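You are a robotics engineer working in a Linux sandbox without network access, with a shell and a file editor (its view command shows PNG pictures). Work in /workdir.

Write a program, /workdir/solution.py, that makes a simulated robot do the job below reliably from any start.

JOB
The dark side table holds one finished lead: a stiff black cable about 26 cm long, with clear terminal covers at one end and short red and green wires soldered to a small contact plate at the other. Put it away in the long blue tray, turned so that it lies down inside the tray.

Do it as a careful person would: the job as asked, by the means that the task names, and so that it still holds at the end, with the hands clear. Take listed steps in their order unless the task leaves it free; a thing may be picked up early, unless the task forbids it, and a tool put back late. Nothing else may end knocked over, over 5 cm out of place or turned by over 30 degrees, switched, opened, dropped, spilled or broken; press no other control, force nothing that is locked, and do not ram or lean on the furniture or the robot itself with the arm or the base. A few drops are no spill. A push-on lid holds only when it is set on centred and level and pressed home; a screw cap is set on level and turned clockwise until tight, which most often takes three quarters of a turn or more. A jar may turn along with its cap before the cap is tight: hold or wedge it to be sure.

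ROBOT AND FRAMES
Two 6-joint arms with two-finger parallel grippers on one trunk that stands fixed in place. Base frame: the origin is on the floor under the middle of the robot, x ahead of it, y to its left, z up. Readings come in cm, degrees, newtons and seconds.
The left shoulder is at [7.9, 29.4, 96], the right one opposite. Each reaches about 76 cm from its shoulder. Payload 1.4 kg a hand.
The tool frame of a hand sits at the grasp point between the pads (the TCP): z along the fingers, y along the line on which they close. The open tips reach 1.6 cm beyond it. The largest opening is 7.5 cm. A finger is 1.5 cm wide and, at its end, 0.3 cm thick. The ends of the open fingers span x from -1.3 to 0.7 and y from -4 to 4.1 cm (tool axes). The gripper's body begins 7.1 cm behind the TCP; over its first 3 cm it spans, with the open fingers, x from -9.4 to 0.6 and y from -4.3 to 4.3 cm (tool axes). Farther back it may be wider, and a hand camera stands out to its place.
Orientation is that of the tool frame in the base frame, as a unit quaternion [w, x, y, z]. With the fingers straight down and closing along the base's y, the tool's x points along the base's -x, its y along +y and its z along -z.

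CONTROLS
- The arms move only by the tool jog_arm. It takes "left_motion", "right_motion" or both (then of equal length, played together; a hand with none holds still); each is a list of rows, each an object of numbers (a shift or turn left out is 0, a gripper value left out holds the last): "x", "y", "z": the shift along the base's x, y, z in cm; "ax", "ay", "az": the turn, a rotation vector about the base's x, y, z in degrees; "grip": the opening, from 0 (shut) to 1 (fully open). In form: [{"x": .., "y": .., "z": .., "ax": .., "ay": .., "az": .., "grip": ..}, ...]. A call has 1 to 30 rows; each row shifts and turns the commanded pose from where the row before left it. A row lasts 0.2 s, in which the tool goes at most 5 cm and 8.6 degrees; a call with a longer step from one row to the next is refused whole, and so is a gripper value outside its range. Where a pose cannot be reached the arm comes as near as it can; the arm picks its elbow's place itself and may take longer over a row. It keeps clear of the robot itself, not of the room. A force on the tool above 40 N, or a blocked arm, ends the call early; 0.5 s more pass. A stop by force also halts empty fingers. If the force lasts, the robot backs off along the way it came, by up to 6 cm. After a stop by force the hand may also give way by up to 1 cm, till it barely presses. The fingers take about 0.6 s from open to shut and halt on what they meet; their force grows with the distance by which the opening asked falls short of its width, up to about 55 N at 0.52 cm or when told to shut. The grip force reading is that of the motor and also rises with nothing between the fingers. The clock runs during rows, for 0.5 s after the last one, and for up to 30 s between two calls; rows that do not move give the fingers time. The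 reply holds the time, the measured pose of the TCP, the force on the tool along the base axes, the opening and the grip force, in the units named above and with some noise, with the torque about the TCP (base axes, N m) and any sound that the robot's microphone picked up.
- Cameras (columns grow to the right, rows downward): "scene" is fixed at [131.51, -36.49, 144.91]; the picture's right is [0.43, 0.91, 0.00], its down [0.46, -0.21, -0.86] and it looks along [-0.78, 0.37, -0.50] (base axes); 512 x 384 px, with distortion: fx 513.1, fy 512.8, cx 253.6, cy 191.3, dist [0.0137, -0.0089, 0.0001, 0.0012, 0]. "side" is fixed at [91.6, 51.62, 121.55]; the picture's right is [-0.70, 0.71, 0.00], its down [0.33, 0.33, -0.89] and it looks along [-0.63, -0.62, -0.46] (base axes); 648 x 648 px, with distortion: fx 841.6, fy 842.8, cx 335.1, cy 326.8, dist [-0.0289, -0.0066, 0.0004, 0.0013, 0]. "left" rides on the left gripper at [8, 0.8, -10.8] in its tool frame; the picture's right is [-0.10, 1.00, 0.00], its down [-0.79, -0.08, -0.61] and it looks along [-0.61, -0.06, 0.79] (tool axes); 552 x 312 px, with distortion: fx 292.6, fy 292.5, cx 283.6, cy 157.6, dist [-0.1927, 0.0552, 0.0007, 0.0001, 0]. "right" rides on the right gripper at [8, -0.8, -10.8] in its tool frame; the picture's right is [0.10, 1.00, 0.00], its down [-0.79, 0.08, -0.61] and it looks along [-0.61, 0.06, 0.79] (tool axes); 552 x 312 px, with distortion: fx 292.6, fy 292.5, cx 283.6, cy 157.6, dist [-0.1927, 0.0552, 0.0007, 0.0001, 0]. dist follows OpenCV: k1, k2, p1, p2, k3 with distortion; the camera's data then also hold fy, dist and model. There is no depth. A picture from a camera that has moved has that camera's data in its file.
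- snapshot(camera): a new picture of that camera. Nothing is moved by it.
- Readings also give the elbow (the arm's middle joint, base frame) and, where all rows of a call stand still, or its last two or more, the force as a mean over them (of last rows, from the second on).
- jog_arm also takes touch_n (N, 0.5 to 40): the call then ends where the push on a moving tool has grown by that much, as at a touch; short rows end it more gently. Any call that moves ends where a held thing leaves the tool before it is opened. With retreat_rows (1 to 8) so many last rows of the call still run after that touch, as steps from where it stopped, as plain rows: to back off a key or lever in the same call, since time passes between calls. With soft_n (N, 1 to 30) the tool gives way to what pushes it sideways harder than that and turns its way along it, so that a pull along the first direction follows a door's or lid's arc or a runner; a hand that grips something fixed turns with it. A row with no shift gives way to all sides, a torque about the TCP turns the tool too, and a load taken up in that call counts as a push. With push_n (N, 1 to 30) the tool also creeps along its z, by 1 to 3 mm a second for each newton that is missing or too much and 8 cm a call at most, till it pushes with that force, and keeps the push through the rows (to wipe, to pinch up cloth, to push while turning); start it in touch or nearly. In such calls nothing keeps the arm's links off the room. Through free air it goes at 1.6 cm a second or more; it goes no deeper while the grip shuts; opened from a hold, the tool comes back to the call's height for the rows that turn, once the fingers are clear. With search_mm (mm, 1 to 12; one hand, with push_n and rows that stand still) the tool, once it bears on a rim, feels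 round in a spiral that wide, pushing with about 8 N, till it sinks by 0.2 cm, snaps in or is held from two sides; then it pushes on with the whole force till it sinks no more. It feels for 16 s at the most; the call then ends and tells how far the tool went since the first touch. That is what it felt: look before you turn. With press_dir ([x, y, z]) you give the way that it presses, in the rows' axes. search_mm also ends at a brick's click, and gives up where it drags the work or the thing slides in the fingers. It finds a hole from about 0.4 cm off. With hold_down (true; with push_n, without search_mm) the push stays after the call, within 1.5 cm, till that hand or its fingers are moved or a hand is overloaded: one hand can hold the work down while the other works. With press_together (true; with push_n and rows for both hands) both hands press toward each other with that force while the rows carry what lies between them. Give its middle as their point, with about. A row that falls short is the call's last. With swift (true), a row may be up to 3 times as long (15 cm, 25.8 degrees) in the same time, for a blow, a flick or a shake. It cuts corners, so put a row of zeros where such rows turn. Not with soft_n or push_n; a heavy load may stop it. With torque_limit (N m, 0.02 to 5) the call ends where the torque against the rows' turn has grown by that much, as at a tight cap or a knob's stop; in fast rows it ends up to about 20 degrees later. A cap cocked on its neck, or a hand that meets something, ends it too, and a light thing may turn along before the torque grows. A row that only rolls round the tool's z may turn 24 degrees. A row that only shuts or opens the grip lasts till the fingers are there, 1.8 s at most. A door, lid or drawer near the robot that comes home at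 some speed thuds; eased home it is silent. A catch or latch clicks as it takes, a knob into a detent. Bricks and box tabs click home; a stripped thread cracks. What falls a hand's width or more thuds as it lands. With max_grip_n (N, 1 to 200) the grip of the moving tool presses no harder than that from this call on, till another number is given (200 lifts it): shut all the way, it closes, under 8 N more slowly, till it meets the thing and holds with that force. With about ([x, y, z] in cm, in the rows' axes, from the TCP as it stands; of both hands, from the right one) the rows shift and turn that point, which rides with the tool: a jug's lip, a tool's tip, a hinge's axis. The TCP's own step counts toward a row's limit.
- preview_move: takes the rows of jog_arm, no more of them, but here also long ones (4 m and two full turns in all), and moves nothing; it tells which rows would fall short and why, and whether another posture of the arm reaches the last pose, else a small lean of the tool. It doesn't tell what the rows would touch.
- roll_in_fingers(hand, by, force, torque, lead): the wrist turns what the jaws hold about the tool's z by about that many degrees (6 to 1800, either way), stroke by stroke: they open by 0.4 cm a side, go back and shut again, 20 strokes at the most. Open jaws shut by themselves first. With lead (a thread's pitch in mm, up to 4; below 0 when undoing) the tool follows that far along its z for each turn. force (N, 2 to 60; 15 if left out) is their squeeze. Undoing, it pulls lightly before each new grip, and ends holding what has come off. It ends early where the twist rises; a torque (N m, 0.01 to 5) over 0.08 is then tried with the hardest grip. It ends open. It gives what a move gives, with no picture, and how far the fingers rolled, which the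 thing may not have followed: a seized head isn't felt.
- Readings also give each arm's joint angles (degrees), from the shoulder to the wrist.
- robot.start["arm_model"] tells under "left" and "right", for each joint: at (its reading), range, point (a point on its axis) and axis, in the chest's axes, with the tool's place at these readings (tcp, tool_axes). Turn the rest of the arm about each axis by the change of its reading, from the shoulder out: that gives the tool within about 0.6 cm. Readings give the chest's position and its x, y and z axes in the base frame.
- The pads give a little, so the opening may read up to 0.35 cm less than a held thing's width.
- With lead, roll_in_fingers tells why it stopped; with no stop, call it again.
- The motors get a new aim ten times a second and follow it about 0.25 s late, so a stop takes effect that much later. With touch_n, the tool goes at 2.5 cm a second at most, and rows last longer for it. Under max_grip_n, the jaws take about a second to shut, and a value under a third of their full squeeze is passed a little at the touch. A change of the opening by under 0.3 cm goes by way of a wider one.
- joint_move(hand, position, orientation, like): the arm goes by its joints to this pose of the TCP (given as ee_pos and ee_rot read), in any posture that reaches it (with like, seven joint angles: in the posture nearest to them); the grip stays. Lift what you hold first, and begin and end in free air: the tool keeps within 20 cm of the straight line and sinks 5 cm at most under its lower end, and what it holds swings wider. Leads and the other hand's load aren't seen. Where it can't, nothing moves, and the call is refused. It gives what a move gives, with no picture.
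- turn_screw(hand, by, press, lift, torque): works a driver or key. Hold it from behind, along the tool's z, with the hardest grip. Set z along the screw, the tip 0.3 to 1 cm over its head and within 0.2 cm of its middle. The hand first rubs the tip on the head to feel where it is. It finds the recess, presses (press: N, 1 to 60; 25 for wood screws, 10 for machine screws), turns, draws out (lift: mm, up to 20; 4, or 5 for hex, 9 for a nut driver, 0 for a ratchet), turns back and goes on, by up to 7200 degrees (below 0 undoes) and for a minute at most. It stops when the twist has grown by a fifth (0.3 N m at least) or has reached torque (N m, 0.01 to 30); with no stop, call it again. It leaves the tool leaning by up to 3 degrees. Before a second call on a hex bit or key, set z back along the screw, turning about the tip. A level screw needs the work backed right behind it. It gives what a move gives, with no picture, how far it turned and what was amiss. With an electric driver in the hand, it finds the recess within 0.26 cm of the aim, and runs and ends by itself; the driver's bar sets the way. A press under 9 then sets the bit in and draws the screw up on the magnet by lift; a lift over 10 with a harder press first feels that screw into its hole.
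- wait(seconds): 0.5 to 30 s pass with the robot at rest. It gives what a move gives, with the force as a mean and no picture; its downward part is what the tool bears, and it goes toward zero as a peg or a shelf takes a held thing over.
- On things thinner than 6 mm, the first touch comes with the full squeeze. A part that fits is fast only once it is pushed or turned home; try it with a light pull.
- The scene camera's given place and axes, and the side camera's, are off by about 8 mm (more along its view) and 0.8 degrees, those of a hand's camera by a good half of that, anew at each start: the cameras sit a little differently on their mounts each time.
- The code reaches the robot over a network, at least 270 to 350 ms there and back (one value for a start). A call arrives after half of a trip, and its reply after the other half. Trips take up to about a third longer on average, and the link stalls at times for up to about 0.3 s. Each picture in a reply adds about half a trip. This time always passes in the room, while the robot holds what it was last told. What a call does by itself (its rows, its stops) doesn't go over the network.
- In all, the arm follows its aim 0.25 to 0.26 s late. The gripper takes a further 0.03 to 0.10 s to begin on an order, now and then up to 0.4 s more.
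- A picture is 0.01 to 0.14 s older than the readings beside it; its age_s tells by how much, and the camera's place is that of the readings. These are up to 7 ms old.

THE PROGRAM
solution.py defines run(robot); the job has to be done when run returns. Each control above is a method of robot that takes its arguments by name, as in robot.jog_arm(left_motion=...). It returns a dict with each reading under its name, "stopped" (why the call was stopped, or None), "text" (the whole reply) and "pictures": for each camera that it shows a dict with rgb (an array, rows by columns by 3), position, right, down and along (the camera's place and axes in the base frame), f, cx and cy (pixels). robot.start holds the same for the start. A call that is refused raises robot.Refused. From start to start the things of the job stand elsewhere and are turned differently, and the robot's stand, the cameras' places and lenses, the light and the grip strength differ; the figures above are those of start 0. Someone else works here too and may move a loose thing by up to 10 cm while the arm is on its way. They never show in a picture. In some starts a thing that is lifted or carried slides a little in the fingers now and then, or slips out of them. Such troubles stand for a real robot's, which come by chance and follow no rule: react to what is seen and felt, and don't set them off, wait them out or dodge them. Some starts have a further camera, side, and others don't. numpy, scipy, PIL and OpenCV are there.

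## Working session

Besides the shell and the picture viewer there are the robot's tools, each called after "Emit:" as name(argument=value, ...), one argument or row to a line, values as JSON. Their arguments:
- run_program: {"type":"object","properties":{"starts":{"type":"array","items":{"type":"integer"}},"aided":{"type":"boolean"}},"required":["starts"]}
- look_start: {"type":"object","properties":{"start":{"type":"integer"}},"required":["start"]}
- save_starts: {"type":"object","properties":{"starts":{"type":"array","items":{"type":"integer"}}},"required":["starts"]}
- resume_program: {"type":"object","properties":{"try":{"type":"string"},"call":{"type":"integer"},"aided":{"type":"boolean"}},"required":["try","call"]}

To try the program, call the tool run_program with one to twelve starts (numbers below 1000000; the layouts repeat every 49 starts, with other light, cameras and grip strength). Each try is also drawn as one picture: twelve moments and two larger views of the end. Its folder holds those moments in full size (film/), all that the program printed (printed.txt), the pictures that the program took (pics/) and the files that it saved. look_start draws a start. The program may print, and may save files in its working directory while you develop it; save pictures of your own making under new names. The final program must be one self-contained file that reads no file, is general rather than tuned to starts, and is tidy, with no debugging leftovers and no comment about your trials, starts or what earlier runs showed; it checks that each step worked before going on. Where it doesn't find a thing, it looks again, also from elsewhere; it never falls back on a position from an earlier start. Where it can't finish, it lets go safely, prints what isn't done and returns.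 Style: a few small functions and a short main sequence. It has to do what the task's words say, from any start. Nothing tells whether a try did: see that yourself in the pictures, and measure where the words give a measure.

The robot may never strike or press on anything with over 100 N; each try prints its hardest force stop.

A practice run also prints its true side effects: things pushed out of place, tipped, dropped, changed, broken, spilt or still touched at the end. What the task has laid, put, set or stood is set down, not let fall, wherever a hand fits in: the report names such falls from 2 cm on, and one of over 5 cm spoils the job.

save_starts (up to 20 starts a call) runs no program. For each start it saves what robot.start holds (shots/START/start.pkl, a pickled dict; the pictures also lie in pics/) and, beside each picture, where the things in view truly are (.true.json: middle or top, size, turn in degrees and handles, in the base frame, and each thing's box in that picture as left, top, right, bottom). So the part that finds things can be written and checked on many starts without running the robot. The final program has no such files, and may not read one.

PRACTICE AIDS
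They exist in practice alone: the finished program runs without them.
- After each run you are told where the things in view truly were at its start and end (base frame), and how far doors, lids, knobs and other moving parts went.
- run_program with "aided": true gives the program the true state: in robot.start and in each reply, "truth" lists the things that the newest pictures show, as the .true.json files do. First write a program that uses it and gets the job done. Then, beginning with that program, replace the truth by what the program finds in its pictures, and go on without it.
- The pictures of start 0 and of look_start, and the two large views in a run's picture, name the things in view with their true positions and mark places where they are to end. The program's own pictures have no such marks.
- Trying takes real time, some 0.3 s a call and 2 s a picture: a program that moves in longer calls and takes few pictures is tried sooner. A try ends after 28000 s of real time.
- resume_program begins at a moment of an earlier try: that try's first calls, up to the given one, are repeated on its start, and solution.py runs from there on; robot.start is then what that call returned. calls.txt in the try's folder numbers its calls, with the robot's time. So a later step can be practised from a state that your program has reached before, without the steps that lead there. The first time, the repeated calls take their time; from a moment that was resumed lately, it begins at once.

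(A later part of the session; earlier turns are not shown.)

```bash
cd /workdir && cat > nt.sh <<'EOF'
#!/bin/bash
# compact notes
for r in "$@"; do echo "== $r"; grep -v -E '^(move|tray fit|lead fit)' runs/$r/notes.txt | cut -c1-200; done
EOF
chmod +x nt.sh; ./nt.sh 008_start23 008_start25 008_start3; echo; cat runs/008_start24/notes.txt | cut -c1-190
```

```text
== 008_start23
   TRUTH 3 ([35.1, -1.8, 77.1], -143.0, 60) ([51.5, -12.6, 78.0], -149.0, 0)
match [0.7 0.7 0. ] [-1.2 -1.3  0. ]
survey [ 35.2  -2.5  76.3 222.    0.   -1.7] [ 50.7 -12.2  76.   30.6   0.    0. ]
plan direct 0.27 right [ 1. -1.  5.] [34.5 -3.1 76.3 38.2  5.   0. ] [ 50.1 -13.1  76.7  26.8   5.    0. ]
hover [-0.6  0.6  0.1 -2.  -0.4  0. ] [ 1.9 -1.   5. ] 0.79
hover [-0.2  0.2  0.2  0.2 -0.7  0. ] [ 2.2 -1.   5. ] 0.85
touch [0.2 0.1 0.2 0.1 0.6 0.2] 4.22
shut 0.50 [33.4 -1.4 76.4 36.8  5.8  2.1]
   TRUTH 28 ([34.1, -1.5, 83.3], -144.0, 56) ([51.5, -12.6, 78.0], -149.0, 0)
put [ 50.2 -13.1  76.7  26.9   5.    0. ] 0.04 [ 16.9 -10.6  -6.1  -9.5   1.1  -0.5] False
   TRUTH 30 ([50.7, -11.5, 84.0], -153.0, 55) ([51.5, -12.6, 78.0], -149.0, 0)
   TRUTH 32 ([50.7, -11.6, 84.0], -153.0, 55) ([51.5, -12.6, 78.0], -149.0, 0)
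held [-0.8 -0.1  0.1 -0.5  0.9  2.5] [ 0.3  0.3 -0.1] [ 1. -1.  5.] 0.81 0.96
put [ 50.8 -12.8  76.7  26.3   5.    0. ] 0.15 [ 0.7  0.1 -6.5 -0.6 -0.6  0.1] True
touch [ 0.4  0.3 -0.2  0.3  1.1 -0.1] 0.50
   TRUTH 40 ([51.3, -11.4, 77.9], -154.0, 55) ([51.4, -12.6, 78.0], -149.0, 0)
   TRUTH 44 ([51.2, -11.3, 77.6], -154.0, 54) ([51.4, -12.6, 78.0], -149.0, 0)
match [ 0.  -0.1  0. ] [-1.6 -1.6 -0.1]
survey [ 50.7 -12.4  76.3 211.    0.   -2.4] [ 50.7 -12.3  76.   30.8   0.    0. ]
== 008_start25
   TRUTH 3 ([53.7, 1.3, 77.2], 39.0, 55) ([58.1, -12.1, 78.0], -114.0, 0)
match [-0.2 -0.2  0. ] [0.7 1.6 0. ]
survey [52.7  1.7 76.3 43.7  0.  -8.5] [ 57.8 -12.6  76.   66.6   0.    0. ]
plan direct 2.37 right [-2.  1. 20.] [51.3  0.3 76.4 45.7 20.   0. ] [ 56.6 -14.2  76.8  68.5  20.    0. ]
hover [ 0.  -0.  -0.4  0.3 -2.   0. ] [-3.2  1.  20. ] 0.78
hover [-0.   0.  -0.2  1.8 -4.   0. ] [-4.4  1.  20. ] 0.96
touch [ 0.3  0.   0.  -0.5  0.7 -0.4] 4.19
shut 0.49 [51.9  0.4 76.3 47.5 21.5 -0.9]
   TRUTH 28 ([53.4, 0.4, 82.8], 36.0, 50) ([58.1, -12.1, 78.0], -114.0, 0)
put [ 56.6 -14.2  76.8  68.3  20.    0. ] 0.08 [  5.5 -14.1  -5.3  20.6   1.3   0.2] False
   TRUTH 30 ([58.4, -12.6, 84.2], 57.0, 49) ([58.1, -12.1, 78.0], -114.0, 0)
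held [-0.  -0.1  0.  -2.4  0.5  1.4] [-1.9 -0.   0. ] [-2.  1. 20.] 0.92 0.91
put [ 57.  -14.3  76.8  68.7  20.   -5. ] 0.21 [ 0.5 -0.2 -6.4  0.9  0.2 -4.6] True
touch [ 0.5  0.  -0.1 -0.3  1.  -0.4] 0.49
   TRUTH 40 ([58.5, -13.2, 77.8], 57.0, 46) ([58.2, -12.0, 78.0], -114.0, 0)
   TRUTH 44 ([58.6, -13.4, 77.6], 56.0, 55) ([58.0, -11.9, 78.0], -115.0, 0)
match [-0.2 -0.4  0. ] [0.5 1.  0.2]
survey [ 57.4 -13.6  76.3  60.4   0.  -16.8] [ 57.6 -12.9  76.   66.1   0.    0. ]
== 008_start3
   TRUTH 3 ([54.1, 14.6, 77.2], 125.0, 55) None
   TRUTH 7 ([54.1, 14.6, 77.2], 125.0, 55) ([61.0, -8.2, 78.0], 42.0, 0)
match [-0.1  0.2 -0. ] [-1.   2.1  0.6]
survey [ 53.5  14.5  76.3 130.    0.  -12.7] [61.2 -7.7 76.  41.9  0.   0. ]
plan direct inf right [ -5.   1. -10.] [ 56.9  10.8  76.6 136.4 -10.    0. ] [ 55.8 -12.2  77.   48.2 -10.    0. ]
plan detour 11.59 left [ 0. -1. 15.] [ 53.5  14.5  76.3 -52.6  15.    0. ] [53.   4.7 76.3 19.2 15.  -5. ]
hover [-0.7 -0.6 -0.  -0.  -0.8 -0. ] [ 0.6 -1.  15. ] 0.77
hover [-0.1 -0.1 -0.3 -0.3 -2.5 -0. ] [ 1.6 -1.  15. ] 0.90
touch [0.4 0.  0.3 0.1 0.7 0.5] 4.21
shut 0.46 [ 53.4  13.8  76.6 -52.7  16.1   1.1]
   TRUTH 28 ([53.6, 15.1, 83.1], 123.0, 49) ([61.0, -8.2, 78.0], 42.0, 0)
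touch [ 0.5 -0.2  0.5 -0.3  1.2 -0.8] 0.46
   TRUTH 36 ([52.8, 6.7, 77.9], -165.0, 51) ([61.0, -8.2, 78.0], 42.0, 0)
   TRUTH 41 ([52.6, 7.0, 77.2], -166.0, 55) ([61.0, -8.2, 78.0], 42.0, 0)
match [ 0.4 -0.  -0. ] [-1.1  2.4  0.9]
survey [ 53.5   6.   76.3 198.6   0.   -3.6] [61.7 -7.8 76.  41.9  0.   0. ]
plan direct 4.51 right [ 4. -1. 24.] [49.6  5.  76.4 12.5 24.   0. ] [ 58.8 -10.6  76.8  35.8  24.    0. ]
hover [ 0.2 -0.9 -0.5 -0.3 -3.   0. ] [ 4.4 -1.  24. ] 0.92
hover [-0.   0.  -0.3 -0.3 -1.7  0. ] [ 3.9 -1.  24. ] 0.95
touch [-0.   0.3 -0.1  0.5  0.5  0.4] 4.20
shut 0.45 [50.   4.7 76.2 12.1 25.1  0.8]
   TRUTH 62 ([52.0, 6.9, 82.8], -166.0, 57) ([61.0, -8.2, 78.0], 42.0, 0)
put [ 58.8 -10.6  76.8  35.8  24.    0. ] 0.05 [  9.3 -14.7  -5.2  23.6   1.1   0.5] False
   TRUTH 64 ([60.4, -7.1, 83.9], -143.0, 58) ([61.0, -8.2, 78.0], 42.0, 0)
   TRUTH 66 ([60.4, -7.1, 83.8], -143.0, 58) ([61.0, -8.2, 78.0], 42.0, 0)
held [ 0.1  0.1  0.2 -0.  -1.   0.1] [ 4.1 -0.3 -0.2] [ 4. -1. 24.] 0.90 0.99
put [ 58.7 -10.7  76.8  35.2  24.    0. ] 0.01 [-0.1 -0.2 -6.2 -0.5 -0.1  0.4] True
touch [ 0.7  0.3 -0.1  0.2  1.7 -0.4] 0.45
   TRUTH 74 ([60.7, -7.0, 77.8], -143.0, 58) ([61.1, -8.0, 78.0], 42.0, 0)
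   TRUTH 78 ([60.7, -7.0, 77.6], -143.0, 54) ([61.1, -8.0, 78.0], 42.0, 0)
match [ 0.2  0.1 -0. ] [-1.2  2.6  1.5]
survey [ 62.1  -7.6  76.3 222.1   0.  -10.6] [62.  -7.5 76.  41.8  0.   0. ]

move right [ 26. -24. 100.   0.   0.   0.] err [ 0.3  0.1 -0.  -0.1  0.2  0.2] None 7.48
move left [ 28.  42. 100.   0.   0.   0.] err [-0.1 -0.1 -0.1  0.2  0.   0.2] None 7.52
   TRUTH 3 ([38.1, 13.8, 77.2], -144.0, 55) ([52.5, -1.1, 78.0], -7.0, 0)
tray fit 1 [51.6 -0.5 76.  -6.5  0.2 -0.1] 0.97 [ 48.3 -24.5]
tray fit 1 [51.6 -0.5 75.9 -6.5  0.3 -0.1] 0.97 [48.4 47.5]
tray fit 1 [52.6 -0.6 75.6 -7.1  0.2  0.2] 1.00 [ 58.5 -20.8]
move right [36.2  1.3 97.  -6.5 10.   5. ] err [ 0.  -0.2  0.3  0.4 -0.   0.4] None 7.48
tray fit 2 [51.6 -0.5 76.  -6.5  0.   0. ] 1.00 [53.4 53.4]
tray fit 1 [52.6  0.5 76.7 -4.4 -0.6  0.5] 1.00 [58.1 -7.7]
match [0.7 0.2 0. ] [ 2.2 -0.6  0.5]
lead fit [ 38.4  13.8  76.1 221.    1.1 -10.7] [[95.0, 77.0, -13.0], [56.0, 69.0, 80.0], [54.0, 25.0, 34.0]]
survey [ 38.4  13.8  76.3 221.    0.  -10.7] [52.4 -0.3 76.  -6.5  0.   0. ]
plan direct 2.04 right [ 2. -1. 15.] [36.8 12.6 76.3 36.2 15.   0. ] [ 50.3  -0.4  76.7 -11.4  15.    5. ]
move right [25.8  4.6 97.  36.2 10.   0. ] err [ 0.2 -0.  -0.3 -0.5 -0.7 -0.1] None 7.48
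move right [36.8 12.6 83.8 36.2 15.   0. ] err [-0.1  0.2  0.5  0.1  0.4  0.4] None 4.18
tray fit 2 [52.4 -0.3 76.  -6.5 -0.  -0. ] 1.00 [53.5 53.3]
lead fit [ 38.9  13.3  76.5 219.3   1.3  18.8] [[97.0, 76.0, 8.0], [61.0, 70.0, 70.0]]
lead fit [ 39.4  14.3  76.6 223.2  -0.1 -11.3] [[89.0, 28.0, 36.0]]
hover [ 0.2 -0.2  0.4  1.9 -0.1  0. ] [ 3.1 -1.  15. ] 0.89
move right [37.  12.4 79.8 38.  15.   0. ] err [ 0.   0.2  0.4 -0.3  0.4  0.2] None 4.18
tray fit 2 [52.4 -0.3 76.  -6.6  0.   0. ] 1.00 [53.4 53.4]
lead fit [ 39.   13.2  76.5 220.3   0.6  10.2] [[94.0, 75.0, -16.0], [60.0, 66.0, 71.0]]
lead fit [ 39.5  14.2  76.9 224.6  -1.  -15.5] [[93.0, 31.0, 35.0]]
hover [ 0.2 -0.1  0.7  1.6 -1.   0. ] [ 3.1 -1.  15. ] 0.93
move right [37.1 12.2 77.8 39.6 15.   0. ] err [ 0.1  0.3  0.6 -0.3  0.6  0. ] None 4.18
move right [37.1 12.2 77.2 39.6 15.   0. ] err [ 0.1  0.3  0.8 -0.3  0.6  0. ] None 4.18
move right [37.1 12.2 76.6 39.6 15.   0. ] err [ 0.1  0.4  0.8 -0.3  0.6  0. ] None 4.18
move right [37.1 12.2 76.  39.6 15.   0. ] err [ 0.2  0.3  0.9 -0.3  0.6  0. ] None 4.18
move right [37.1 12.2 75.4 39.6 15.   0. ] err [ 0.2  0.3  1.5 -0.3  0.6  0. ] None 4.19
touch [ 0.2  0.3  0.6 -0.3  0.6  0. ] 4.19
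shut 0.49 [37.3 13.  76.9 39.8 16.5  1. ]
move right [37.1 12.2 83.9 39.6 15.   0. ] err [-0.4 -0.2 -0.9  0.2 -1.1  0.2] None 0.49
   TRUTH 27 ([37.4, 13.1, 83.2], -143.0, 52) ([52.5, -1.1, 78.0], -7.0, 0)
put [ 50.3  -0.4  76.7 -11.4  15.    5. ] 0.19 [ 13.6 -12.4  -6.2 -51.3   1.1   4.8] False
move right [ 50.3  -0.4  83.3 -11.4  15.    5. ] err [-0.1  0.2  0.4  0.5  0.1  0.4] None 0.49
   TRUTH 29 ([52.1, 0.0, 84.2], 167.0, 47) ([52.5, -1.1, 78.0], -7.0, 0)
tray fit 2 [52.4 -0.3 76.  -6.5  0.   0. ] 1.00 [40.7 40.4]
tray fit 1 [52.4 -0.7 76.5 -4.6 -1.3  2. ] 0.35 [20.5 -2.1]
lead fit [  51.5   -1.1   83.2 -187.7   -0.5  -12.8] [[57.0, 75.0, 30.0], [89.0, 92.0, 82.0]]
held [-0.7 -0.5  0.1 -1.6 -0.5 -2.1] [ 1.4 -0.7 -0.2] [ 2. -1. 15.] 0.89 0.92
put [50.9 -1.2 76.7 -8.8 15.   5. ] 0.21 [ 0.7 -1.  -7.   2.2 -0.1 -0.4] True
move right [50.9 -1.2 78.8 -8.8 15.   5. ] err [ 0.2  0.2  0.8 -0.2  0.7  0.3] None 0.49
move right [50.9 -1.2 78.2 -8.8 15.   5. ] err [ 0.2  0.2  0.7 -0.2  0.6  0.2] None 0.49
move right [50.9 -1.2 77.6 -8.8 15.   5. ] err [ 0.2  0.1  0.8 -0.2  0.6  0.2] None 0.49
move right [50.9 -1.2 77.  -8.8 15.   5. ] err [ 0.2  0.2  0.8 -0.2  0.6  0.2] None 0.49
move right [50.9 -1.2 76.4 -8.8 15.   5. ] err [ 0.2  0.2  0.8 -0.2  0.6  0.2] None 0.49
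move right [50.9 -1.2 75.8 -8.8 15.   5. ] err [ 0.3  0.2  1.3 -0.2  0.7  0.3] None 0.49
touch [ 0.3  0.2 -0.2 -0.2  0.7  0.3] 0.49
move right [50.9 -1.2 78.  -8.8 15.   5. ] err [-0.3 -0.2 -0.7 -0.3 -0.5 -0.7] None 0.49
   TRUTH 39 ([52.4, -1.1, 77.9], 169.0, 48) ([52.5, -1.1, 78.0], -7.0, 0)
move right [49.7 -2.1 88.  -8.8 15.   5. ] err [-0.2 -0.1 -1.1  0.  -1.  -1. ] None 2.21
move right [37.   1.4 97.  -6.5 10.   5. ] err [ 0.2 -0.2 -0.7  0.1 -0.5 -0.9] None 7.50
   TRUTH 43 ([52.4, -0.9, 77.6], 168.0, 54) ([52.5, -1.1, 78.0], -7.0, 0)
tray fit 2 [52.4 -0.3 76.  -6.5  0.   0. ] 1.00 [54.1 54.1]
tray fit 1 [52.8  0.4 76.6 -4.3 -0.5  0.1] 0.83 [50.  -8.3]
match [0.1 0.1 0. ] [ 2.2 -0.5  0.1]
lead fit [ 52.1  -1.3  76.7 172.2   0.5  -2.8] [[97.0, 72.0, 49.0], [38.0, 86.0, 59.0], [96.0, 84.0, 41.0]]
survey [ 52.1  -1.3  76.3 172.2   0.   -2.8] [52.5 -0.2 76.  -6.5  0.   0. ]
move right [ 26. -24. 100.   0.   0.   0.] err [ 0.3 -0.  -0.1 -0.3  0.3 -0.1] None 7.50
```

Emit:
run_program(
  starts=[124,125,126,127,128,129,130,131],
)

```text
start 124: the program ran to its end; ended at 129 s after 47 calls; force stops 0; side effects: none; picture: runs/009_start124/film.png
truly, at the start (base frame, cm): soldered lead middle [45.8, 10.4, 77.2], turned -86.0 degrees; done tray top [50.9, -18.9, 76.4], turned -49.0 degrees; spare notched contact plate middle [42.0, -37.4, 85.7], turned -135.0 degrees; top left small parts cabinet drawer middle [49.6, -35.9, 87.0], slid to 0.0 (shut 0.0, open 12.5); rubber grommet middle [37.0, -42.4, 85.5], turned -135.0 degrees; blue finished-work tray middle [50.9, -18.9, 78.0], turned -49.0 degrees; top second small parts cabinet drawer middle [45.1, -40.5, 87.0], slid to 0.0 (shut 0.0, open 12.5); spare notched contact plate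 middle [44.8, -40.2, 85.7], turned -110.0 degrees; rubber grommet middle [39.8, -43.5, 85.5], turned -135.0 degrees; top third small parts cabinet drawer middle [40.5, -45.1, 87.0], slid to 0.0 (shut 0.0, open 12.5); second left small parts cabinet drawer middle [49.6, -35.9, 79.7], slid to 0.0 (shut 0.0, open 12.5); second second small parts cabinet drawer middle [45.1, -40.5, 79.7], slid to 0.0 (shut 0.0, open 12.5); top right small parts cabinet drawer middle [36.0, -49.6, 87.0], slid to 0.0 (shut 0.0, open 12.5); second third small parts cabinet drawer middle [40.5, -45.1, 79.7], slid to 0.0 (shut 0.0, open 12.5); sponge middle [28.3, -28.3, 63.6]; third left small parts cabinet drawer middle [49.6, -35.9, 72.4], slid to 0.0 (shut 0.0, open 12.5)
truly, at the end (base frame, cm): soldered lead middle [52.3, -18.4, 77.6], turned 126.0 degrees; done tray top [50.9, -19.0, 76.4], turned -49.0 degrees; spare notched contact plate middle [42.0, -37.4, 85.7], turned -135.0 degrees; rubber grommet middle [37.0, -42.4, 85.5], turned -135.0 degrees; rubber grommet middle [39.8, -43.5, 85.5], turned -135.0 degrees; top second small parts cabinet drawer middle [45.1, -40.5, 87.0], slid to 0.0 (shut 0.0, open 12.5); top third small parts cabinet drawer middle [40.5, -45.1, 87.0], slid to 0.0 (shut 0.0, open 12.5); top left small parts cabinet drawer middle [49.6, -35.9, 87.0], slid to 0.0 (shut 0.0, open 12.5); top right small parts cabinet drawer middle [36.0, -49.6, 87.0], slid to 0.0 (shut 0.0, open 12.5); second second small parts cabinet drawer middle [45.1, -40.5, 79.7], slid to 0.0 (shut 0.0, open 12.5); second third small parts cabinet drawer middle [40.5, -45.1, 79.7], slid to 0.0 (shut 0.0, open 12.5); second left small parts cabinet drawer middle [49.6, -35.9, 79.7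], slid to 0.0 (shut 0.0, open 12.5); blue finished-work tray middle [50.9, -19.0, 78.0], turned -49.0 degrees; second right small parts cabinet drawer middle [36.0, -49.6, 79.7], slid to 0.0 (shut 0.0, open 12.5); sponge middle [28.3, -28.3, 63.6]; third second small parts cabinet drawer middle [45.1, -40.5, 72.4], slid to 0.0 (shut 0.0, open 12.5)
truly, parts that move: top left small parts cabinet drawer slides from 0 (shut) to 125 (open) mm: 0 at the start, 0 to 0 on the way, 0 at the end; top second small parts cabinet drawer slides from 0 (shut) to 125 (open) mm: 0 at the start, 0 to 0 on the way, 0 at the end; top third small parts cabinet drawer slides from 0 (shut) to 125 (open) mm: 0 at the start, 0 to 0 on the way, 0 at the end; second left small parts cabinet drawer slides from 0 (shut) to 125 (open) mm: 0 at the start, 0 to 0 on the way, 0 at the end; second second small parts cabinet drawer slides from 0 (shut) to 125 (open) mm: 0 at the start, 0 to 0 on the way, 0 at the end; top right small parts cabinet drawer slides from 0 (shut) to 125 (open) mm: 0 at the start, 0 to 0 on the way, 0 at the end; second third small parts cabinet drawer slides from 0 (shut) to 125 (open) mm: 0 at the start, 0 to 0 on the way, 0 at the end; third left small parts cabinet drawer slides from 0 (shut) to 125 (open) mm: 0 at the start, 0 to 0 on the way, 0 at the end
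The lead lies in the tray.

start 125: the program ran to its end; ended at 124 s after 44 calls; force stops 0; side effects: none; picture: runs/009_start125/film.png
truly, at the start (base frame, cm): soldered lead middle [41.4, -0.3, 77.2], turned 3.0 degrees; done tray top [61.2, -17.5, 76.4], turned -138.0 degrees; spare notched contact plate middle [42.0, -44.5, 85.7], turned -135.0 degrees; top left small parts cabinet drawer middle [49.6, -43.0, 87.0], slid to 0.0 (shut 0.0, open 12.5); top second small parts cabinet drawer middle [45.1, -47.6, 87.0], slid to 0.0 (shut 0.0, open 12.5); spare notched contact plate middle [44.8, -47.3, 85.7], turned -110.0 degrees; rubber grommet middle [39.8, -50.6, 85.5], turned -135.0 degrees; second left small parts cabinet drawer middle [49.6, -43.0, 79.7], slid to 0.0 (shut 0.0, open 12.5); top third small parts cabinet drawer middle [40.5, -52.1, 87.0], slid to 0.0 (shut 0.0, open 12.5); second second small parts cabinet drawer middle [45.1, -47.6, 79.7], slid to 0.0 (shut 0.0, open 12.5); blue finished-work tray middle [61.2, -17.5, 78.0], turned -138.0 degrees; second third small parts cabinet drawer middle [40.5, -52.1, 79.7], slid to 0.0 (shut 0.0, open 12.5); third left small parts cabinet drawer middle [49.6, -43.0, 72.4], slid to 0.0 (shut 0.0, open 12.5); sponge middle [28.3, -35.4, 63.6]; third second small parts cabinet drawer middle [45.1, -47.6, 72.4], slid to 0.0 (shut 0.0, open 12.5); second right small parts cabinet drawer middle [35.9, -56.7, 79.7], slid to 0.0 (shut 0.0, open 12.5)
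truly, at the end (base frame, cm): soldered lead middle [61.3, -18.5, 77.6], turned 36.0 degrees; done tray top [60.9, -17.5, 76.4], turned -138.0 degrees; spare notched contact plate middle [42.0, -44.5, 85.7], turned -135.0 degrees; rubber grommet middle [37.0, -49.5, 85.5], turned -135.0 degrees; top second small parts cabinet drawer middle [45.1, -47.6, 87.0], slid to 0.0 (shut 0.0, open 12.5); top left small parts cabinet drawer middle [49.6, -43.0, 87.0], slid to 0.0 (shut 0.0, open 12.5); spare notched contact plate middle [44.8, -47.3, 85.7], turned -110.0 degrees; rubber grommet middle [39.8, -50.6, 85.5], turned -135.0 degrees; top third small parts cabinet drawer middle [40.5, -52.1, 87.0], slid to 0.0 (shut 0.0, open 12.5); top right small parts cabinet drawer middle [35.9, -56.7, 87.0], slid to 0.0 (shut 0.0, open 12.5); second second small parts cabinet drawer middle [45.1, -47.6, 79.7], slid to 0.0 (shut 0.0, open 12.5); second left small parts cabinet drawer middle [49.6, -43.0, 79.7], slid to 0.0 (shut 0.0, open 12.5); second third small parts cabinet drawer middle [40.5, -52.1, 79.7], slid to 0.0 (shut 0.0, open 12.5); sponge middle [28.3, -35.4, 63.6]; second right small parts cabinet drawer middle [35.9, -56.7, 79.7], slid to 0.0 (shut 0.0, open 12.5); third second small parts cabinet drawer middle [45.1, -47.6, 72.4], slid to 0.0 (shut 0.0, open 12.5)
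truly, parts that move: top left small parts cabinet drawer slides from 0 (shut) to 125 (open) mm: 0 at the start, 0 to 0 on the way, 0 at the end; top second small parts cabinet drawer slides from 0 (shut) to 125 (open) mm: 0 at the start, 0 to 0 on the way, 0 at the end; second left small parts cabinet drawer slides from 0 (shut) to 125 (open) mm: 0 at the start, 0 to 0 on the way, 0 at the end; top third small parts cabinet drawer slides from 0 (shut) to 125 (open) mm: 0 at the start, 0 to 0 on the way, 0 at the end; second second small parts cabinet drawer slides from 0 (shut) to 125 (open) mm: 0 at the start, 0 to 0 on the way, 0 at the end; second third small parts cabinet drawer slides from 0 (shut) to 125 (open) mm: 0 at the start, 0 to 0 on the way, 0 at the end; third left small parts cabinet drawer slides from 0 (shut) to 125 (open) mm: 0 at the start, 0 to 0 on the way, 0 at the end; third second small parts cabinet drawer slides from 0 (shut) to 125 (open) mm: 0 at the start, 0 to 0 on the way, 0 at the end
The lead lies in the tray.

start 126: the program ran to its end; ended at 118 s after 44 calls; force stops 0; side effects: none; picture: runs/009_start126/film.png
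truly, at the start (base frame, cm): soldered lead middle [43.7, 0.8, 77.2], turned 23.0 degrees; done tray top [54.4, -8.9, 76.4], turned 25.0 degrees; spare notched contact plate middle [42.0, -37.4, 85.7], turned -135.0 degrees; blue finished-work tray middle [54.4, -8.9, 78.0], turned 25.0 degrees; top left small parts cabinet drawer middle [49.6, -35.9, 87.0], slid to 0.0 (shut 0.0, open 12.5); top second small parts cabinet drawer middle [45.1, -40.5, 87.0], slid to 0.0 (shut 0.0, open 12.5); spare notched contact plate middle [44.8, -40.3, 85.7], turned -110.0 degrees; second left small parts cabinet drawer middle [49.6, -35.9, 79.7], slid to 0.0 (shut 0.0, open 12.5); top third small parts cabinet drawer middle [40.5, -45.1, 87.0], slid to 0.0 (shut 0.0, open 12.5); second second small parts cabinet drawer middle [45.1, -40.5, 79.7], slid to 0.0 (shut 0.0, open 12.5); sponge middle [28.3, -28.3, 63.6]; spare notched contact plate middle [47.6, -43.1, 85.7], turned -85.0 degrees; second third small parts cabinet drawer middle [40.5, -45.1, 79.7], slid to 0.0 (shut 0.0, open 12.5); third left small parts cabinet drawer middle [49.6, -35.9, 72.4], slid to 0.0 (shut 0.0, open 12.5); top right small parts cabinet drawer middle [35.9, -49.6, 87.0], slid to 0.0 (shut 0.0, open 12.5); third second small parts cabinet drawer middle [45.1, -40.5, 72.4], slid to 0.0 (shut 0.0, open 12.5)
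truly, at the end (base frame, cm): soldered lead middle [54.2, -9.3, 77.6], turned 23.0 degrees; done tray top [54.5, -8.9, 76.4], turned 25.0 degrees; spare notched contact plate middle [42.0, -37.4, 85.7], turned -135.0 degrees; rubber grommet middle [37.0, -42.4, 85.5], turned -135.0 degrees; rubber grommet middle [39.8, -43.5, 85.5], turned -135.0 degrees; top second small parts cabinet drawer middle [45.1, -40.5, 87.0], slid to 0.0 (shut 0.0, open 12.5); top third small parts cabinet drawer middle [40.5, -45.1, 87.0], slid to 0.0 (shut 0.0, open 12.5); top left small parts cabinet drawer middle [49.6, -35.9, 87.0], slid to 0.0 (shut 0.0, open 12.5); top right small parts cabinet drawer middle [35.9, -49.6, 87.0], slid to 0.0 (shut 0.0, open 12.5); second second small parts cabinet drawer middle [45.1, -40.5, 79.7], slid to 0.0 (shut 0.0, open 12.5); second third small parts cabinet drawer middle [40.5, -45.1, 79.7], slid to 0.0 (shut 0.0, open 12.5); second left small parts cabinet drawer middle [49.6, -35.9, 79.7], slid to 0.0 (shut 0.0, open 12.5); second right small parts cabinet drawer middle [35.9, -49.6, 79.7], slid to 0.0 (shut 0.0, open 12.5); sponge middle [28.3, -28.3, 63.6]; third second small parts cabinet drawer middle [45.1, -40.5, 72.4], slid to 0.0 (shut 0.0, open 12.5); third third small parts cabinet drawer middle [40.5, -45.1, 72.4], slid to 0.0 (shut 0.0, open 12.5)
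truly, parts that move: top left small parts cabinet drawer slides from 0 (shut) to 125 (open) mm: 0 at the start, 0 to 0 on the way, 0 at the end; top second small parts cabinet drawer slides from 0 (shut) to 125 (open) mm: 0 at the start, 0 to 0 on the way, 0 at the end; second left small parts cabinet drawer slides from 0 (shut) to 125 (open) mm: 0 at the start, 0 to 0 on the way, 0 at the end; top third small parts cabinet drawer slides from 0 (shut) to 125 (open) mm: 0 at the start, 0 to 0 on the way, 0 at the end; second second small parts cabinet drawer slides from 0 (shut) to 125 (open) mm: 0 at the start, 0 to 0 on the way, 0 at the end; second third small parts cabinet drawer slides from 0 (shut) to 125 (open) mm: 0 at the start, 0 to 0 on the way, 0 at the end; third left small parts cabinet drawer slides from 0 (shut) to 125 (open) mm: 0 at the start, 0 to 0 on the way, 0 at the end; top right small parts cabinet drawer slides from 0 (shut) to 125 (open) mm: 0 at the start, 0 to 0 on the way, 0 at the end
The lead lies in the tray.

start 127: the program ran to its end; ended at 118 s after 44 calls; force stops 0; side effects: none; picture: runs/009_start127/film.png
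truly, at the start (base frame, cm): soldered lead middle [39.0, 2.6, 77.2], turned 67.0 degrees; done tray top [49.3, -12.0, 76.4], turned -145.0 degrees; spare notched contact plate middle [38.4, -41.0, 85.7], turned -135.0 degrees; top left small parts cabinet drawer middle [46.1, -39.5, 87.0], slid to 0.0 (shut 0.0, open 12.5); top second small parts cabinet drawer middle [41.5, -44.0, 87.0], slid to 0.0 (shut 0.0, open 12.5); spare notched contact plate middle [41.3, -43.8, 85.7], turned -110.0 degrees; blue finished-work tray middle [49.3, -12.0, 78.0], turned -145.0 degrees; second left small parts cabinet drawer middle [46.1, -39.5, 79.7], slid to 0.0 (shut 0.0, open 12.5); top third small parts cabinet drawer middle [37.0, -48.6, 87.0], slid to 0.0 (shut 0.0, open 12.5); second second small parts cabinet drawer middle [41.5, -44.0, 79.7], slid to 0.0 (shut 0.0, open 12.5); second third small parts cabinet drawer middle [37.0, -48.6, 79.7], slid to 0.0 (shut 0.0, open 12.5); third left small parts cabinet drawer middle [46.1, -39.5, 72.4], slid to 0.0 (shut 0.0, open 12.5); top right small parts cabinet drawer middle [32.4, -53.2, 87.0], slid to 0.0 (shut 0.0, open 12.5); third second small parts cabinet drawer middle [41.5, -44.0, 72.4], slid to 0.0 (shut 0.0, open 12.5); sponge middle [24.7, -31.8, 63.6]; second right small parts cabinet drawer middle [32.4, -53.2, 79.7], slid to 0.0 (shut 0.0, open 12.5)
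truly, at the end (base frame, cm): soldered lead middle [49.4, -13.4, 77.6], turned 25.0 degrees; done tray top [49.3, -11.9, 76.4], turned -145.0 degrees; spare notched contact plate middle [38.4, -41.0, 85.7], turned -135.0 degrees; rubber grommet middle [33.5, -45.9, 85.5], turned -135.0 degrees; top left small parts cabinet drawer middle [46.1, -39.5, 87.0], slid to 0.0 (shut 0.0, open 12.5); top second small parts cabinet drawer middle [41.5, -44.0, 87.0], slid to 0.0 (shut 0.0, open 12.5); spare notched contact plate middle [41.3, -43.8, 85.7], turned -110.0 degrees; rubber grommet middle [36.3, -47.1, 85.5], turned -135.0 degrees; top third small parts cabinet drawer middle [37.0, -48.6, 87.0], slid to 0.0 (shut 0.0, open 12.5); second left small parts cabinet drawer middle [46.1, -39.5, 79.7], slid to 0.0 (shut 0.0, open 12.5); second second small parts cabinet drawer middle [41.5, -44.0, 79.7], slid to 0.0 (shut 0.0, open 12.5); top right small parts cabinet drawer middle [32.4, -53.2, 87.0], slid to 0.0 (shut 0.0, open 12.5); second third small parts cabinet drawer middle [37.0, -48.6, 79.7], slid to 0.0 (shut 0.0, open 12.5); blue finished-work tray middle [49.3, -11.9, 78.0], turned -145.0 degrees; second right small parts cabinet drawer middle [32.4, -53.2, 79.7], slid to 0.0 (shut 0.0, open 12.5); third left small parts cabinet drawer middle [46.1, -39.5, 72.4], slid to 0.0 (shut 0.0, open 12.5)
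truly, parts that move: top left small parts cabinet drawer slides from 0 (shut) to 125 (open) mm: 0 at the start, 0 to 0 on the way, 0 at the end; top second small parts cabinet drawer slides from 0 (shut) to 125 (open) mm: 0 at the start, 0 to 0 on the way, 0 at the end; second left small parts cabinet drawer slides from 0 (shut) to 125 (open) mm: 0 at the start, 0 to 0 on the way, 0 at the end; top third small parts cabinet drawer slides from 0 (shut) to 125 (open) mm: 0 at the start, 0 to 0 on the way, 0 at the end; second second small parts cabinet drawer slides from 0 (shut) to 125 (open) mm: 0 at the start, 0 to 0 on the way, 0 at the end; second third small parts cabinet drawer slides from 0 (shut) to 125 (open) mm: 0 at the start, 0 to 0 on the way, 0 at the end; third left small parts cabinet drawer slides from 0 (shut) to 125 (open) mm: 0 at the start, 0 to 0 on the way, 0 at the end; top right small parts cabinet drawer slides from 0 (shut) to 125 (open) mm: 0 at the start, 0 to 0 on the way, 0 at the end
The lead lies in the tray.

start 128: the program ran to its end; ended at 121 s after 45 calls; force stops 0; side effects: none; picture: runs/009_start128/film.png
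truly, at the start (base frame, cm): soldered lead middle [45.3, 0.7, 77.2], turned 115.0 degrees; done tray top [61.1, -15.7, 76.4], turned 51.0 degrees; spare notched contact plate middle [45.5, -41.0, 85.7], turned -135.0 degrees; top left small parts cabinet drawer middle [53.2, -39.5, 87.0], slid to 0.0 (shut 0.0, open 12.5); rubber grommet middle [40.5, -45.9, 85.5], turned -135.0 degrees; top second small parts cabinet drawer middle [48.6, -44.0, 87.0], slid to 0.0 (shut 0.0, open 12.5); spare notched contact plate middle [48.3, -43.8, 85.7], turned -110.0 degrees; rubber grommet middle [43.4, -47.1, 85.5], turned -135.0 degrees; second left small parts cabinet drawer middle [53.2, -39.5, 79.7], slid to 0.0 (shut 0.0, open 12.5); top third small parts cabinet drawer middle [44.0, -48.6, 87.0], slid to 0.0 (shut 0.0, open 12.5); blue finished-work tray middle [61.1, -15.7, 78.0], turned 51.0 degrees; second second small parts cabinet drawer middle [48.6, -44.0, 79.7], slid to 0.0 (shut 0.0, open 12.5); spare notched contact plate middle [51.2, -46.6, 85.7], turned -85.0 degrees; sponge middle [31.8, -31.8, 63.6]; second third small parts cabinet drawer middle [44.0, -48.6, 79.7], slid to 0.0 (shut 0.0, open 12.5); top right small parts cabinet drawer middle [39.5, -53.2, 87.0], slid to 0.0 (shut 0.0, open 12.5)
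truly, at the end (base frame, cm): soldered lead middle [60.6, -15.9, 77.6], turned 48.0 degrees; done tray top [60.7, -15.4, 76.4], turned 51.0 degrees; spare notched contact plate middle [45.5, -41.0, 85.7], turned -135.0 degrees; rubber grommet middle [40.5, -45.9, 85.5], turned -135.0 degrees; rubber grommet middle [43.4, -47.1, 85.5], turned -135.0 degrees; top second small parts cabinet drawer middle [48.6, -44.0, 87.0], slid to 0.0 (shut 0.0, open 12.5); top third small parts cabinet drawer middle [44.0, -48.6, 87.0], slid to 0.0 (shut 0.0, open 12.5); spare notched contact plate middle [48.3, -43.8, 85.7], turned -110.0 degrees; top left small parts cabinet drawer middle [53.2, -39.5, 87.0], slid to 0.0 (shut 0.0, open 12.5); top right small parts cabinet drawer middle [39.5, -53.2, 87.0], slid to 0.0 (shut 0.0, open 12.5); rubber grommet middle [44.5, -49.9, 85.5], turned -135.0 degrees; second second small parts cabinet drawer middle [48.6, -44.0, 79.7], slid to 0.0 (shut 0.0, open 12.5); second third small parts cabinet drawer middle [44.0, -48.6, 79.7], slid to 0.0 (shut 0.0, open 12.5); second left small parts cabinet drawer middle [53.2, -39.5, 79.7], slid to 0.0 (shut 0.0, open 12.5); second right small parts cabinet drawer middle [39.5, -53.2, 79.7], slid to 0.0 (shut 0.0, open 12.5); sponge middle [31.8, -31.8, 63.6]
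truly, parts that move: top left small parts cabinet drawer slides from 0 (shut) to 125 (open) mm: 0 at the start, 0 to 0 on the way, 0 at the end; top second small parts cabinet drawer slides from 0 (shut) to 125 (open) mm: 0 at the start, 0 to 0 on the way, 0 at the end; second left small parts cabinet drawer slides from 0 (shut) to 125 (open) mm: 0 at the start, 0 to 0 on the way, 0 at the end; top third small parts cabinet drawer slides from 0 (shut) to 125 (open) mm: 0 at the start, 0 to 0 on the way, 0 at the end; second second small parts cabinet drawer slides from 0 (shut) to 125 (open) mm: 0 at the start, 0 to 0 on the way, 0 at the end; second third small parts cabinet drawer slides from 0 (shut) to 125 (open) mm: 0 at the start, 0 to 0 on the way, 0 at the end; top right small parts cabinet drawer slides from 0 (shut) to 125 (open) mm: 0 at the start, 0 to 0 on the way, 0 at the end; second right small parts cabinet drawer slides from 0 (shut) to 125 (open) mm: 0 at the start, 0 to 0 on the way, 0 at the end
The lead lies in the tray.

start 129: the program ran to its end; ended at 126 s after 46 calls; force stops 0; side effects: none; picture: runs/009_start129/film.png
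truly, at the start (base frame, cm): soldered lead middle [51.8, 2.9, 77.2], turned -164.0 degrees; done tray top [60.7, -10.7, 76.4], turned 41.0 degrees; spare notched contact plate middle [45.5, -41.0, 85.7], turned -135.0 degrees; rubber grommet middle [40.5, -45.9, 85.5], turned -135.0 degrees; top left small parts cabinet drawer middle [53.2, -39.5, 87.0], slid to 0.0 (shut 0.0, open 12.5); top second small parts cabinet drawer middle [48.6, -44.0, 87.0], slid to 0.0 (shut 0.0, open 12.5); spare notched contact plate middle [48.3, -43.8, 85.7], turned -110.0 degrees; rubber grommet middle [43.4, -47.1, 85.5], turned -135.0 degrees; top third small parts cabinet drawer middle [44.0, -48.6, 87.0], slid to 0.0 (shut 0.0, open 12.5); second left small parts cabinet drawer middle [53.2, -39.5, 79.7], slid to 0.0 (shut 0.0, open 12.5); second second small parts cabinet drawer middle [48.6, -44.0, 79.7], slid to 0.0 (shut 0.0, open 12.5); rubber grommet middle [44.5, -49.9, 85.5], turned -135.0 degrees; spare notched contact plate middle [51.2, -46.6, 85.7], turned -85.0 degrees; second third small parts cabinet drawer middle [44.0, -48.6, 79.7], slid to 0.0 (shut 0.0, open 12.5); sponge middle [31.8, -31.8, 63.6]; top right small parts cabinet drawer middle [39.5, -53.2, 87.0], slid to 0.0 (shut 0.0, open 12.5)
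truly, at the end (base frame, cm): soldered lead middle [60.5, -10.3, 77.6], turned -145.0 degrees; done tray top [60.8, -10.7, 76.4], turned 41.0 degrees; spare notched contact plate middle [45.5, -41.0, 85.7], turned -135.0 degrees; rubber grommet middle [40.5, -45.9, 85.5], turned -135.0 degrees; rubber grommet middle [43.4, -47.1, 85.5], turned -135.0 degrees; top second small parts cabinet drawer middle [48.6, -44.0, 87.0], slid to 0.0 (shut 0.0, open 12.5); spare notched contact plate middle [48.3, -43.8, 85.7], turned -110.0 degrees; top third small parts cabinet drawer middle [44.0, -48.6, 87.0], slid to 0.0 (shut 0.0, open 12.5); top left small parts cabinet drawer middle [53.2, -39.5, 87.0], slid to 0.0 (shut 0.0, open 12.5); top right small parts cabinet drawer middle [39.5, -53.2, 87.0], slid to 0.0 (shut 0.0, open 12.5); rubber grommet middle [44.5, -49.9, 85.5], turned -135.0 degrees; second second small parts cabinet drawer middle [48.6, -44.0, 79.7], slid to 0.0 (shut 0.0, open 12.5); second third small parts cabinet drawer middle [44.0, -48.6, 79.7], slid to 0.0 (shut 0.0, open 12.5); second left small parts cabinet drawer middle [53.2, -39.5, 79.7], slid to 0.0 (shut 0.0, open 12.5); sponge middle [31.8, -31.8, 63.6]; second right small parts cabinet drawer middle [39.5, -53.2, 79.7], slid to 0.0 (shut 0.0, open 12.5)
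truly, parts that move: top left small parts cabinet drawer slides from 0 (shut) to 125 (open) mm: 0 at the start, 0 to 0 on the way, 0 at the end; top second small parts cabinet drawer slides from 0 (shut) to 125 (open) mm: 0 at the start, 0 to 0 on the way, 0 at the end; top third small parts cabinet drawer slides from 0 (shut) to 125 (open) mm: 0 at the start, 0 to 0 on the way, 0 at the end; second left small parts cabinet drawer slides from 0 (shut) to 125 (open) mm: 0 at the start, 0 to 0 on the way, 0 at the end; second second small parts cabinet drawer slides from 0 (shut) to 125 (open) mm: 0 at the start, 0 to 0 on the way, 0 at the end; second third small parts cabinet drawer slides from 0 (shut) to 125 (open) mm: 0 at the start, 0 to 0 on the way, 0 at the end; top right small parts cabinet drawer slides from 0 (shut) to 125 (open) mm: 0 at the start, 0 to 0 on the way, 0 at the end; second right small parts cabinet drawer slides from 0 (shut) to 125 (open) mm: 0 at the start, 0 to 0 on the way, 0 at the end
The lead lies in the tray.

start 130: the program ran to its end; ended at 122 s after 45 calls; force stops 0; side effects: none; picture: runs/009_start130/film.png
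truly, at the start (base frame, cm): soldered lead middle [42.8, 6.4, 77.1], turned 124.0 degrees; done tray top [52.6, -15.1, 76.4], turned -142.0 degrees; spare notched contact plate middle [38.4, -41.0, 85.7], turned -135.0 degrees; top left small parts cabinet drawer middle [46.1, -39.5, 87.0], slid to 0.0 (shut 0.0, open 12.5); top second small parts cabinet drawer middle [41.5, -44.0, 87.0], slid to 0.0 (shut 0.0, open 12.5); rubber grommet middle [33.5, -45.9, 85.5], turned -135.0 degrees; spare notched contact plate middle [41.3, -43.8, 85.7], turned -110.0 degrees; blue finished-work tray middle [52.6, -15.1, 78.0], turned -142.0 degrees; rubber grommet middle [36.3, -47.1, 85.5], turned -135.0 degrees; second left small parts cabinet drawer middle [46.1, -39.5, 79.7], slid to 0.0 (shut 0.0, open 12.5); top third small parts cabinet drawer middle [37.0, -48.6, 87.0], slid to 0.0 (shut 0.0, open 12.5); second second small parts cabinet drawer middle [41.5, -44.0, 79.7], slid to 0.0 (shut 0.0, open 12.5); top right small parts cabinet drawer middle [32.4, -53.2, 87.0], slid to 0.0 (shut 0.0, open 12.5); second third small parts cabinet drawer middle [37.0, -48.6, 79.7], slid to 0.0 (shut 0.0, open 12.5); third left small parts cabinet drawer middle [46.1, -39.5, 72.4], slid to 0.0 (shut 0.0, open 12.5); sponge middle [24.7, -31.8, 63.6]
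truly, at the end (base frame, cm): soldered lead middle [51.9, -14.5, 77.6], turned -149.0 degrees; done tray top [52.6, -15.1, 76.4], turned -142.0 degrees; spare notched contact plate middle [38.4, -41.0, 85.7], turned -135.0 degrees; rubber grommet middle [33.5, -45.9, 85.5], turned -135.0 degrees; top left small parts cabinet drawer middle [46.1, -39.5, 87.0], slid to 0.0 (shut 0.0, open 12.5); top second small parts cabinet drawer middle [41.5, -44.0, 87.0], slid to 0.0 (shut 0.0, open 12.5); spare notched contact plate middle [41.3, -43.8, 85.7], turned -110.0 degrees; rubber grommet middle [36.3, -47.1, 85.5], turned -135.0 degrees; top third small parts cabinet drawer middle [37.0, -48.6, 87.0], slid to 0.0 (shut 0.0, open 12.5); top right small parts cabinet drawer middle [32.4, -53.2, 87.0], slid to 0.0 (shut 0.0, open 12.5); second left small parts cabinet drawer middle [46.1, -39.5, 79.7], slid to 0.0 (shut 0.0, open 12.5); second second small parts cabinet drawer middle [41.5, -44.0, 79.7], slid to 0.0 (shut 0.0, open 12.5); second third small parts cabinet drawer middle [37.0, -48.6, 79.7], slid to 0.0 (shut 0.0, open 12.5); second right small parts cabinet drawer middle [32.4, -53.2, 79.7], slid to 0.0 (shut 0.0, open 12.5); blue finished-work tray middle [52.6, -15.1, 78.0], turned -142.0 degrees; third left small parts cabinet drawer middle [46.1, -39.5, 72.4], slid to 0.0 (shut 0.0, open 12.5)
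truly, parts that move: top left small parts cabinet drawer slides from 0 (shut) to 125 (open) mm: 0 at the start, 0 to 0 on the way, 0 at the end; top second small parts cabinet drawer slides from 0 (shut) to 125 (open) mm: 0 at the start, 0 to 0 on the way, 0 at the end; second left small parts cabinet drawer slides from 0 (shut) to 125 (open) mm: 0 at the start, 0 to 0 on the way, 0 at the end; top third small parts cabinet drawer slides from 0 (shut) to 125 (open) mm: 0 at the start, 0 to 0 on the way, 0 at the end; second second small parts cabinet drawer slides from 0 (shut) to 125 (open) mm: 0 at the start, 0 to 0 on the way, 0 at the end; top right small parts cabinet drawer slides from 0 (shut) to 125 (open) mm: 0 at the start, 0 to 0 on the way, 0 at the end; second third small parts cabinet drawer slides from 0 (shut) to 125 (open) mm: 0 at the start, 0 to 0 on the way, 0 at the end; third left small parts cabinet drawer slides from 0 (shut) to 125 (open) mm: 0 at the start, 0 to 0 on the way, 0 at the end
The lead lies in the tray.

start 131: the program ran to its end; ended at 120 s after 44 calls; force stops 0; side effects: none; picture: runs/009_start131/film.png
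truly, at the start (base frame, cm): soldered lead middle [41.3, 5.0, 77.2], turned -147.0 degrees; done tray top [59.0, -8.8, 76.4], turned -135.0 degrees; spare notched contact plate middle [42.0, -37.4, 85.7], turned -135.0 degrees; top left small parts cabinet drawer middle [49.6, -35.9, 87.0], slid to 0.0 (shut 0.0, open 12.5); top second small parts cabinet drawer middle [45.1, -40.5, 87.0], slid to 0.0 (shut 0.0, open 12.5); spare notched contact plate middle [44.8, -40.2, 85.7], turned -110.0 degrees; second left small parts cabinet drawer middle [49.6, -35.9, 79.7], slid to 0.0 (shut 0.0, open 12.5); blue finished-work tray middle [59.0, -8.8, 78.0], turned -135.0 degrees; top third small parts cabinet drawer middle [40.5, -45.1, 87.0], slid to 0.0 (shut 0.0, open 12.5); second second small parts cabinet drawer middle [45.1, -40.5, 79.7], slid to 0.0 (shut 0.0, open 12.5); sponge middle [28.3, -28.3, 63.6]; spare notched contact plate middle [47.6, -43.1, 85.7], turned -85.0 degrees; second third small parts cabinet drawer middle [40.5, -45.1, 79.7], slid to 0.0 (shut 0.0, open 12.5); third left small parts cabinet drawer middle [49.6, -35.9, 72.4], slid to 0.0 (shut 0.0, open 12.5); top right small parts cabinet drawer middle [36.0, -49.6, 87.0], slid to 0.0 (shut 0.0, open 12.5); third second small parts cabinet drawer middle [45.1, -40.5, 72.4], slid to 0.0 (shut 0.0, open 12.5)
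truly, at the end (base frame, cm): soldered lead middle [58.6, -8.7, 77.6], turned -139.0 degrees; done tray top [59.1, -8.8, 76.4], turned -135.0 degrees; spare notched contact plate middle [42.0, -37.4, 85.7], turned -135.0 degrees; rubber grommet middle [37.0, -42.4, 85.5], turned -135.0 degrees; rubber grommet middle [39.8, -43.5, 85.5], turned -135.0 degrees; top second small parts cabinet drawer middle [45.1, -40.5, 87.0], slid to 0.0 (shut 0.0, open 12.5); top third small parts cabinet drawer middle [40.5, -45.1, 87.0], slid to 0.0 (shut 0.0, open 12.5); top left small parts cabinet drawer middle [49.6, -35.9, 87.0], slid to 0.0 (shut 0.0, open 12.5); top right small parts cabinet drawer middle [36.0, -49.6, 87.0], slid to 0.0 (shut 0.0, open 12.5); second second small parts cabinet drawer middle [45.1, -40.5, 79.7], slid to 0.0 (shut 0.0, open 12.5); second third small parts cabinet drawer middle [40.5, -45.1, 79.7], slid to 0.0 (shut 0.0, open 12.5); second left small parts cabinet drawer middle [49.6, -35.9, 79.7], slid to 0.0 (shut 0.0, open 12.5); second right small parts cabinet drawer middle [36.0, -49.6, 79.7], slid to 0.0 (shut 0.0, open 12.5); sponge middle [28.3, -28.3, 63.6]; third second small parts cabinet drawer middle [45.1, -40.5, 72.4], slid to 0.0 (shut 0.0, open 12.5); third third small parts cabinet drawer middle [40.5, -45.1, 72.4], slid to 0.0 (shut 0.0, open 12.5)
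truly, parts that move: top left small parts cabinet drawer slides from 0 (shut) to 125 (open) mm: 0 at the start, 0 to 0 on the way, 0 at the end; top second small parts cabinet drawer slides from 0 (shut) to 125 (open) mm: 0 at the start, 0 to 0 on the way, 0 at the end; second left small parts cabinet drawer slides from 0 (shut) to 125 (open) mm: 0 at the start, 0 to 0 on the way, 0 at the end; top third small parts cabinet drawer slides from 0 (shut) to 125 (open) mm: 0 at the start, 0 to 0 on the way, 0 at the end; second second small parts cabinet drawer slides from 0 (shut) to 125 (open) mm: 0 at the start, 0 to 0 on the way, 0 at the end; second third small parts cabinet drawer slides from 0 (shut) to 125 (open) mm: 0 at the start, 0 to 0 on the way, 0 at the end; third left small parts cabinet drawer slides from 0 (shut) to 125 (open) mm: 0 at the start, 0 to 0 on the way, 0 at the end; top right small parts cabinet drawer slides from 0 (shut) to 125 (open) mm: 0 at the start, 0 to 0 on the way, 0 at the end
The lead lies in the tray.
```

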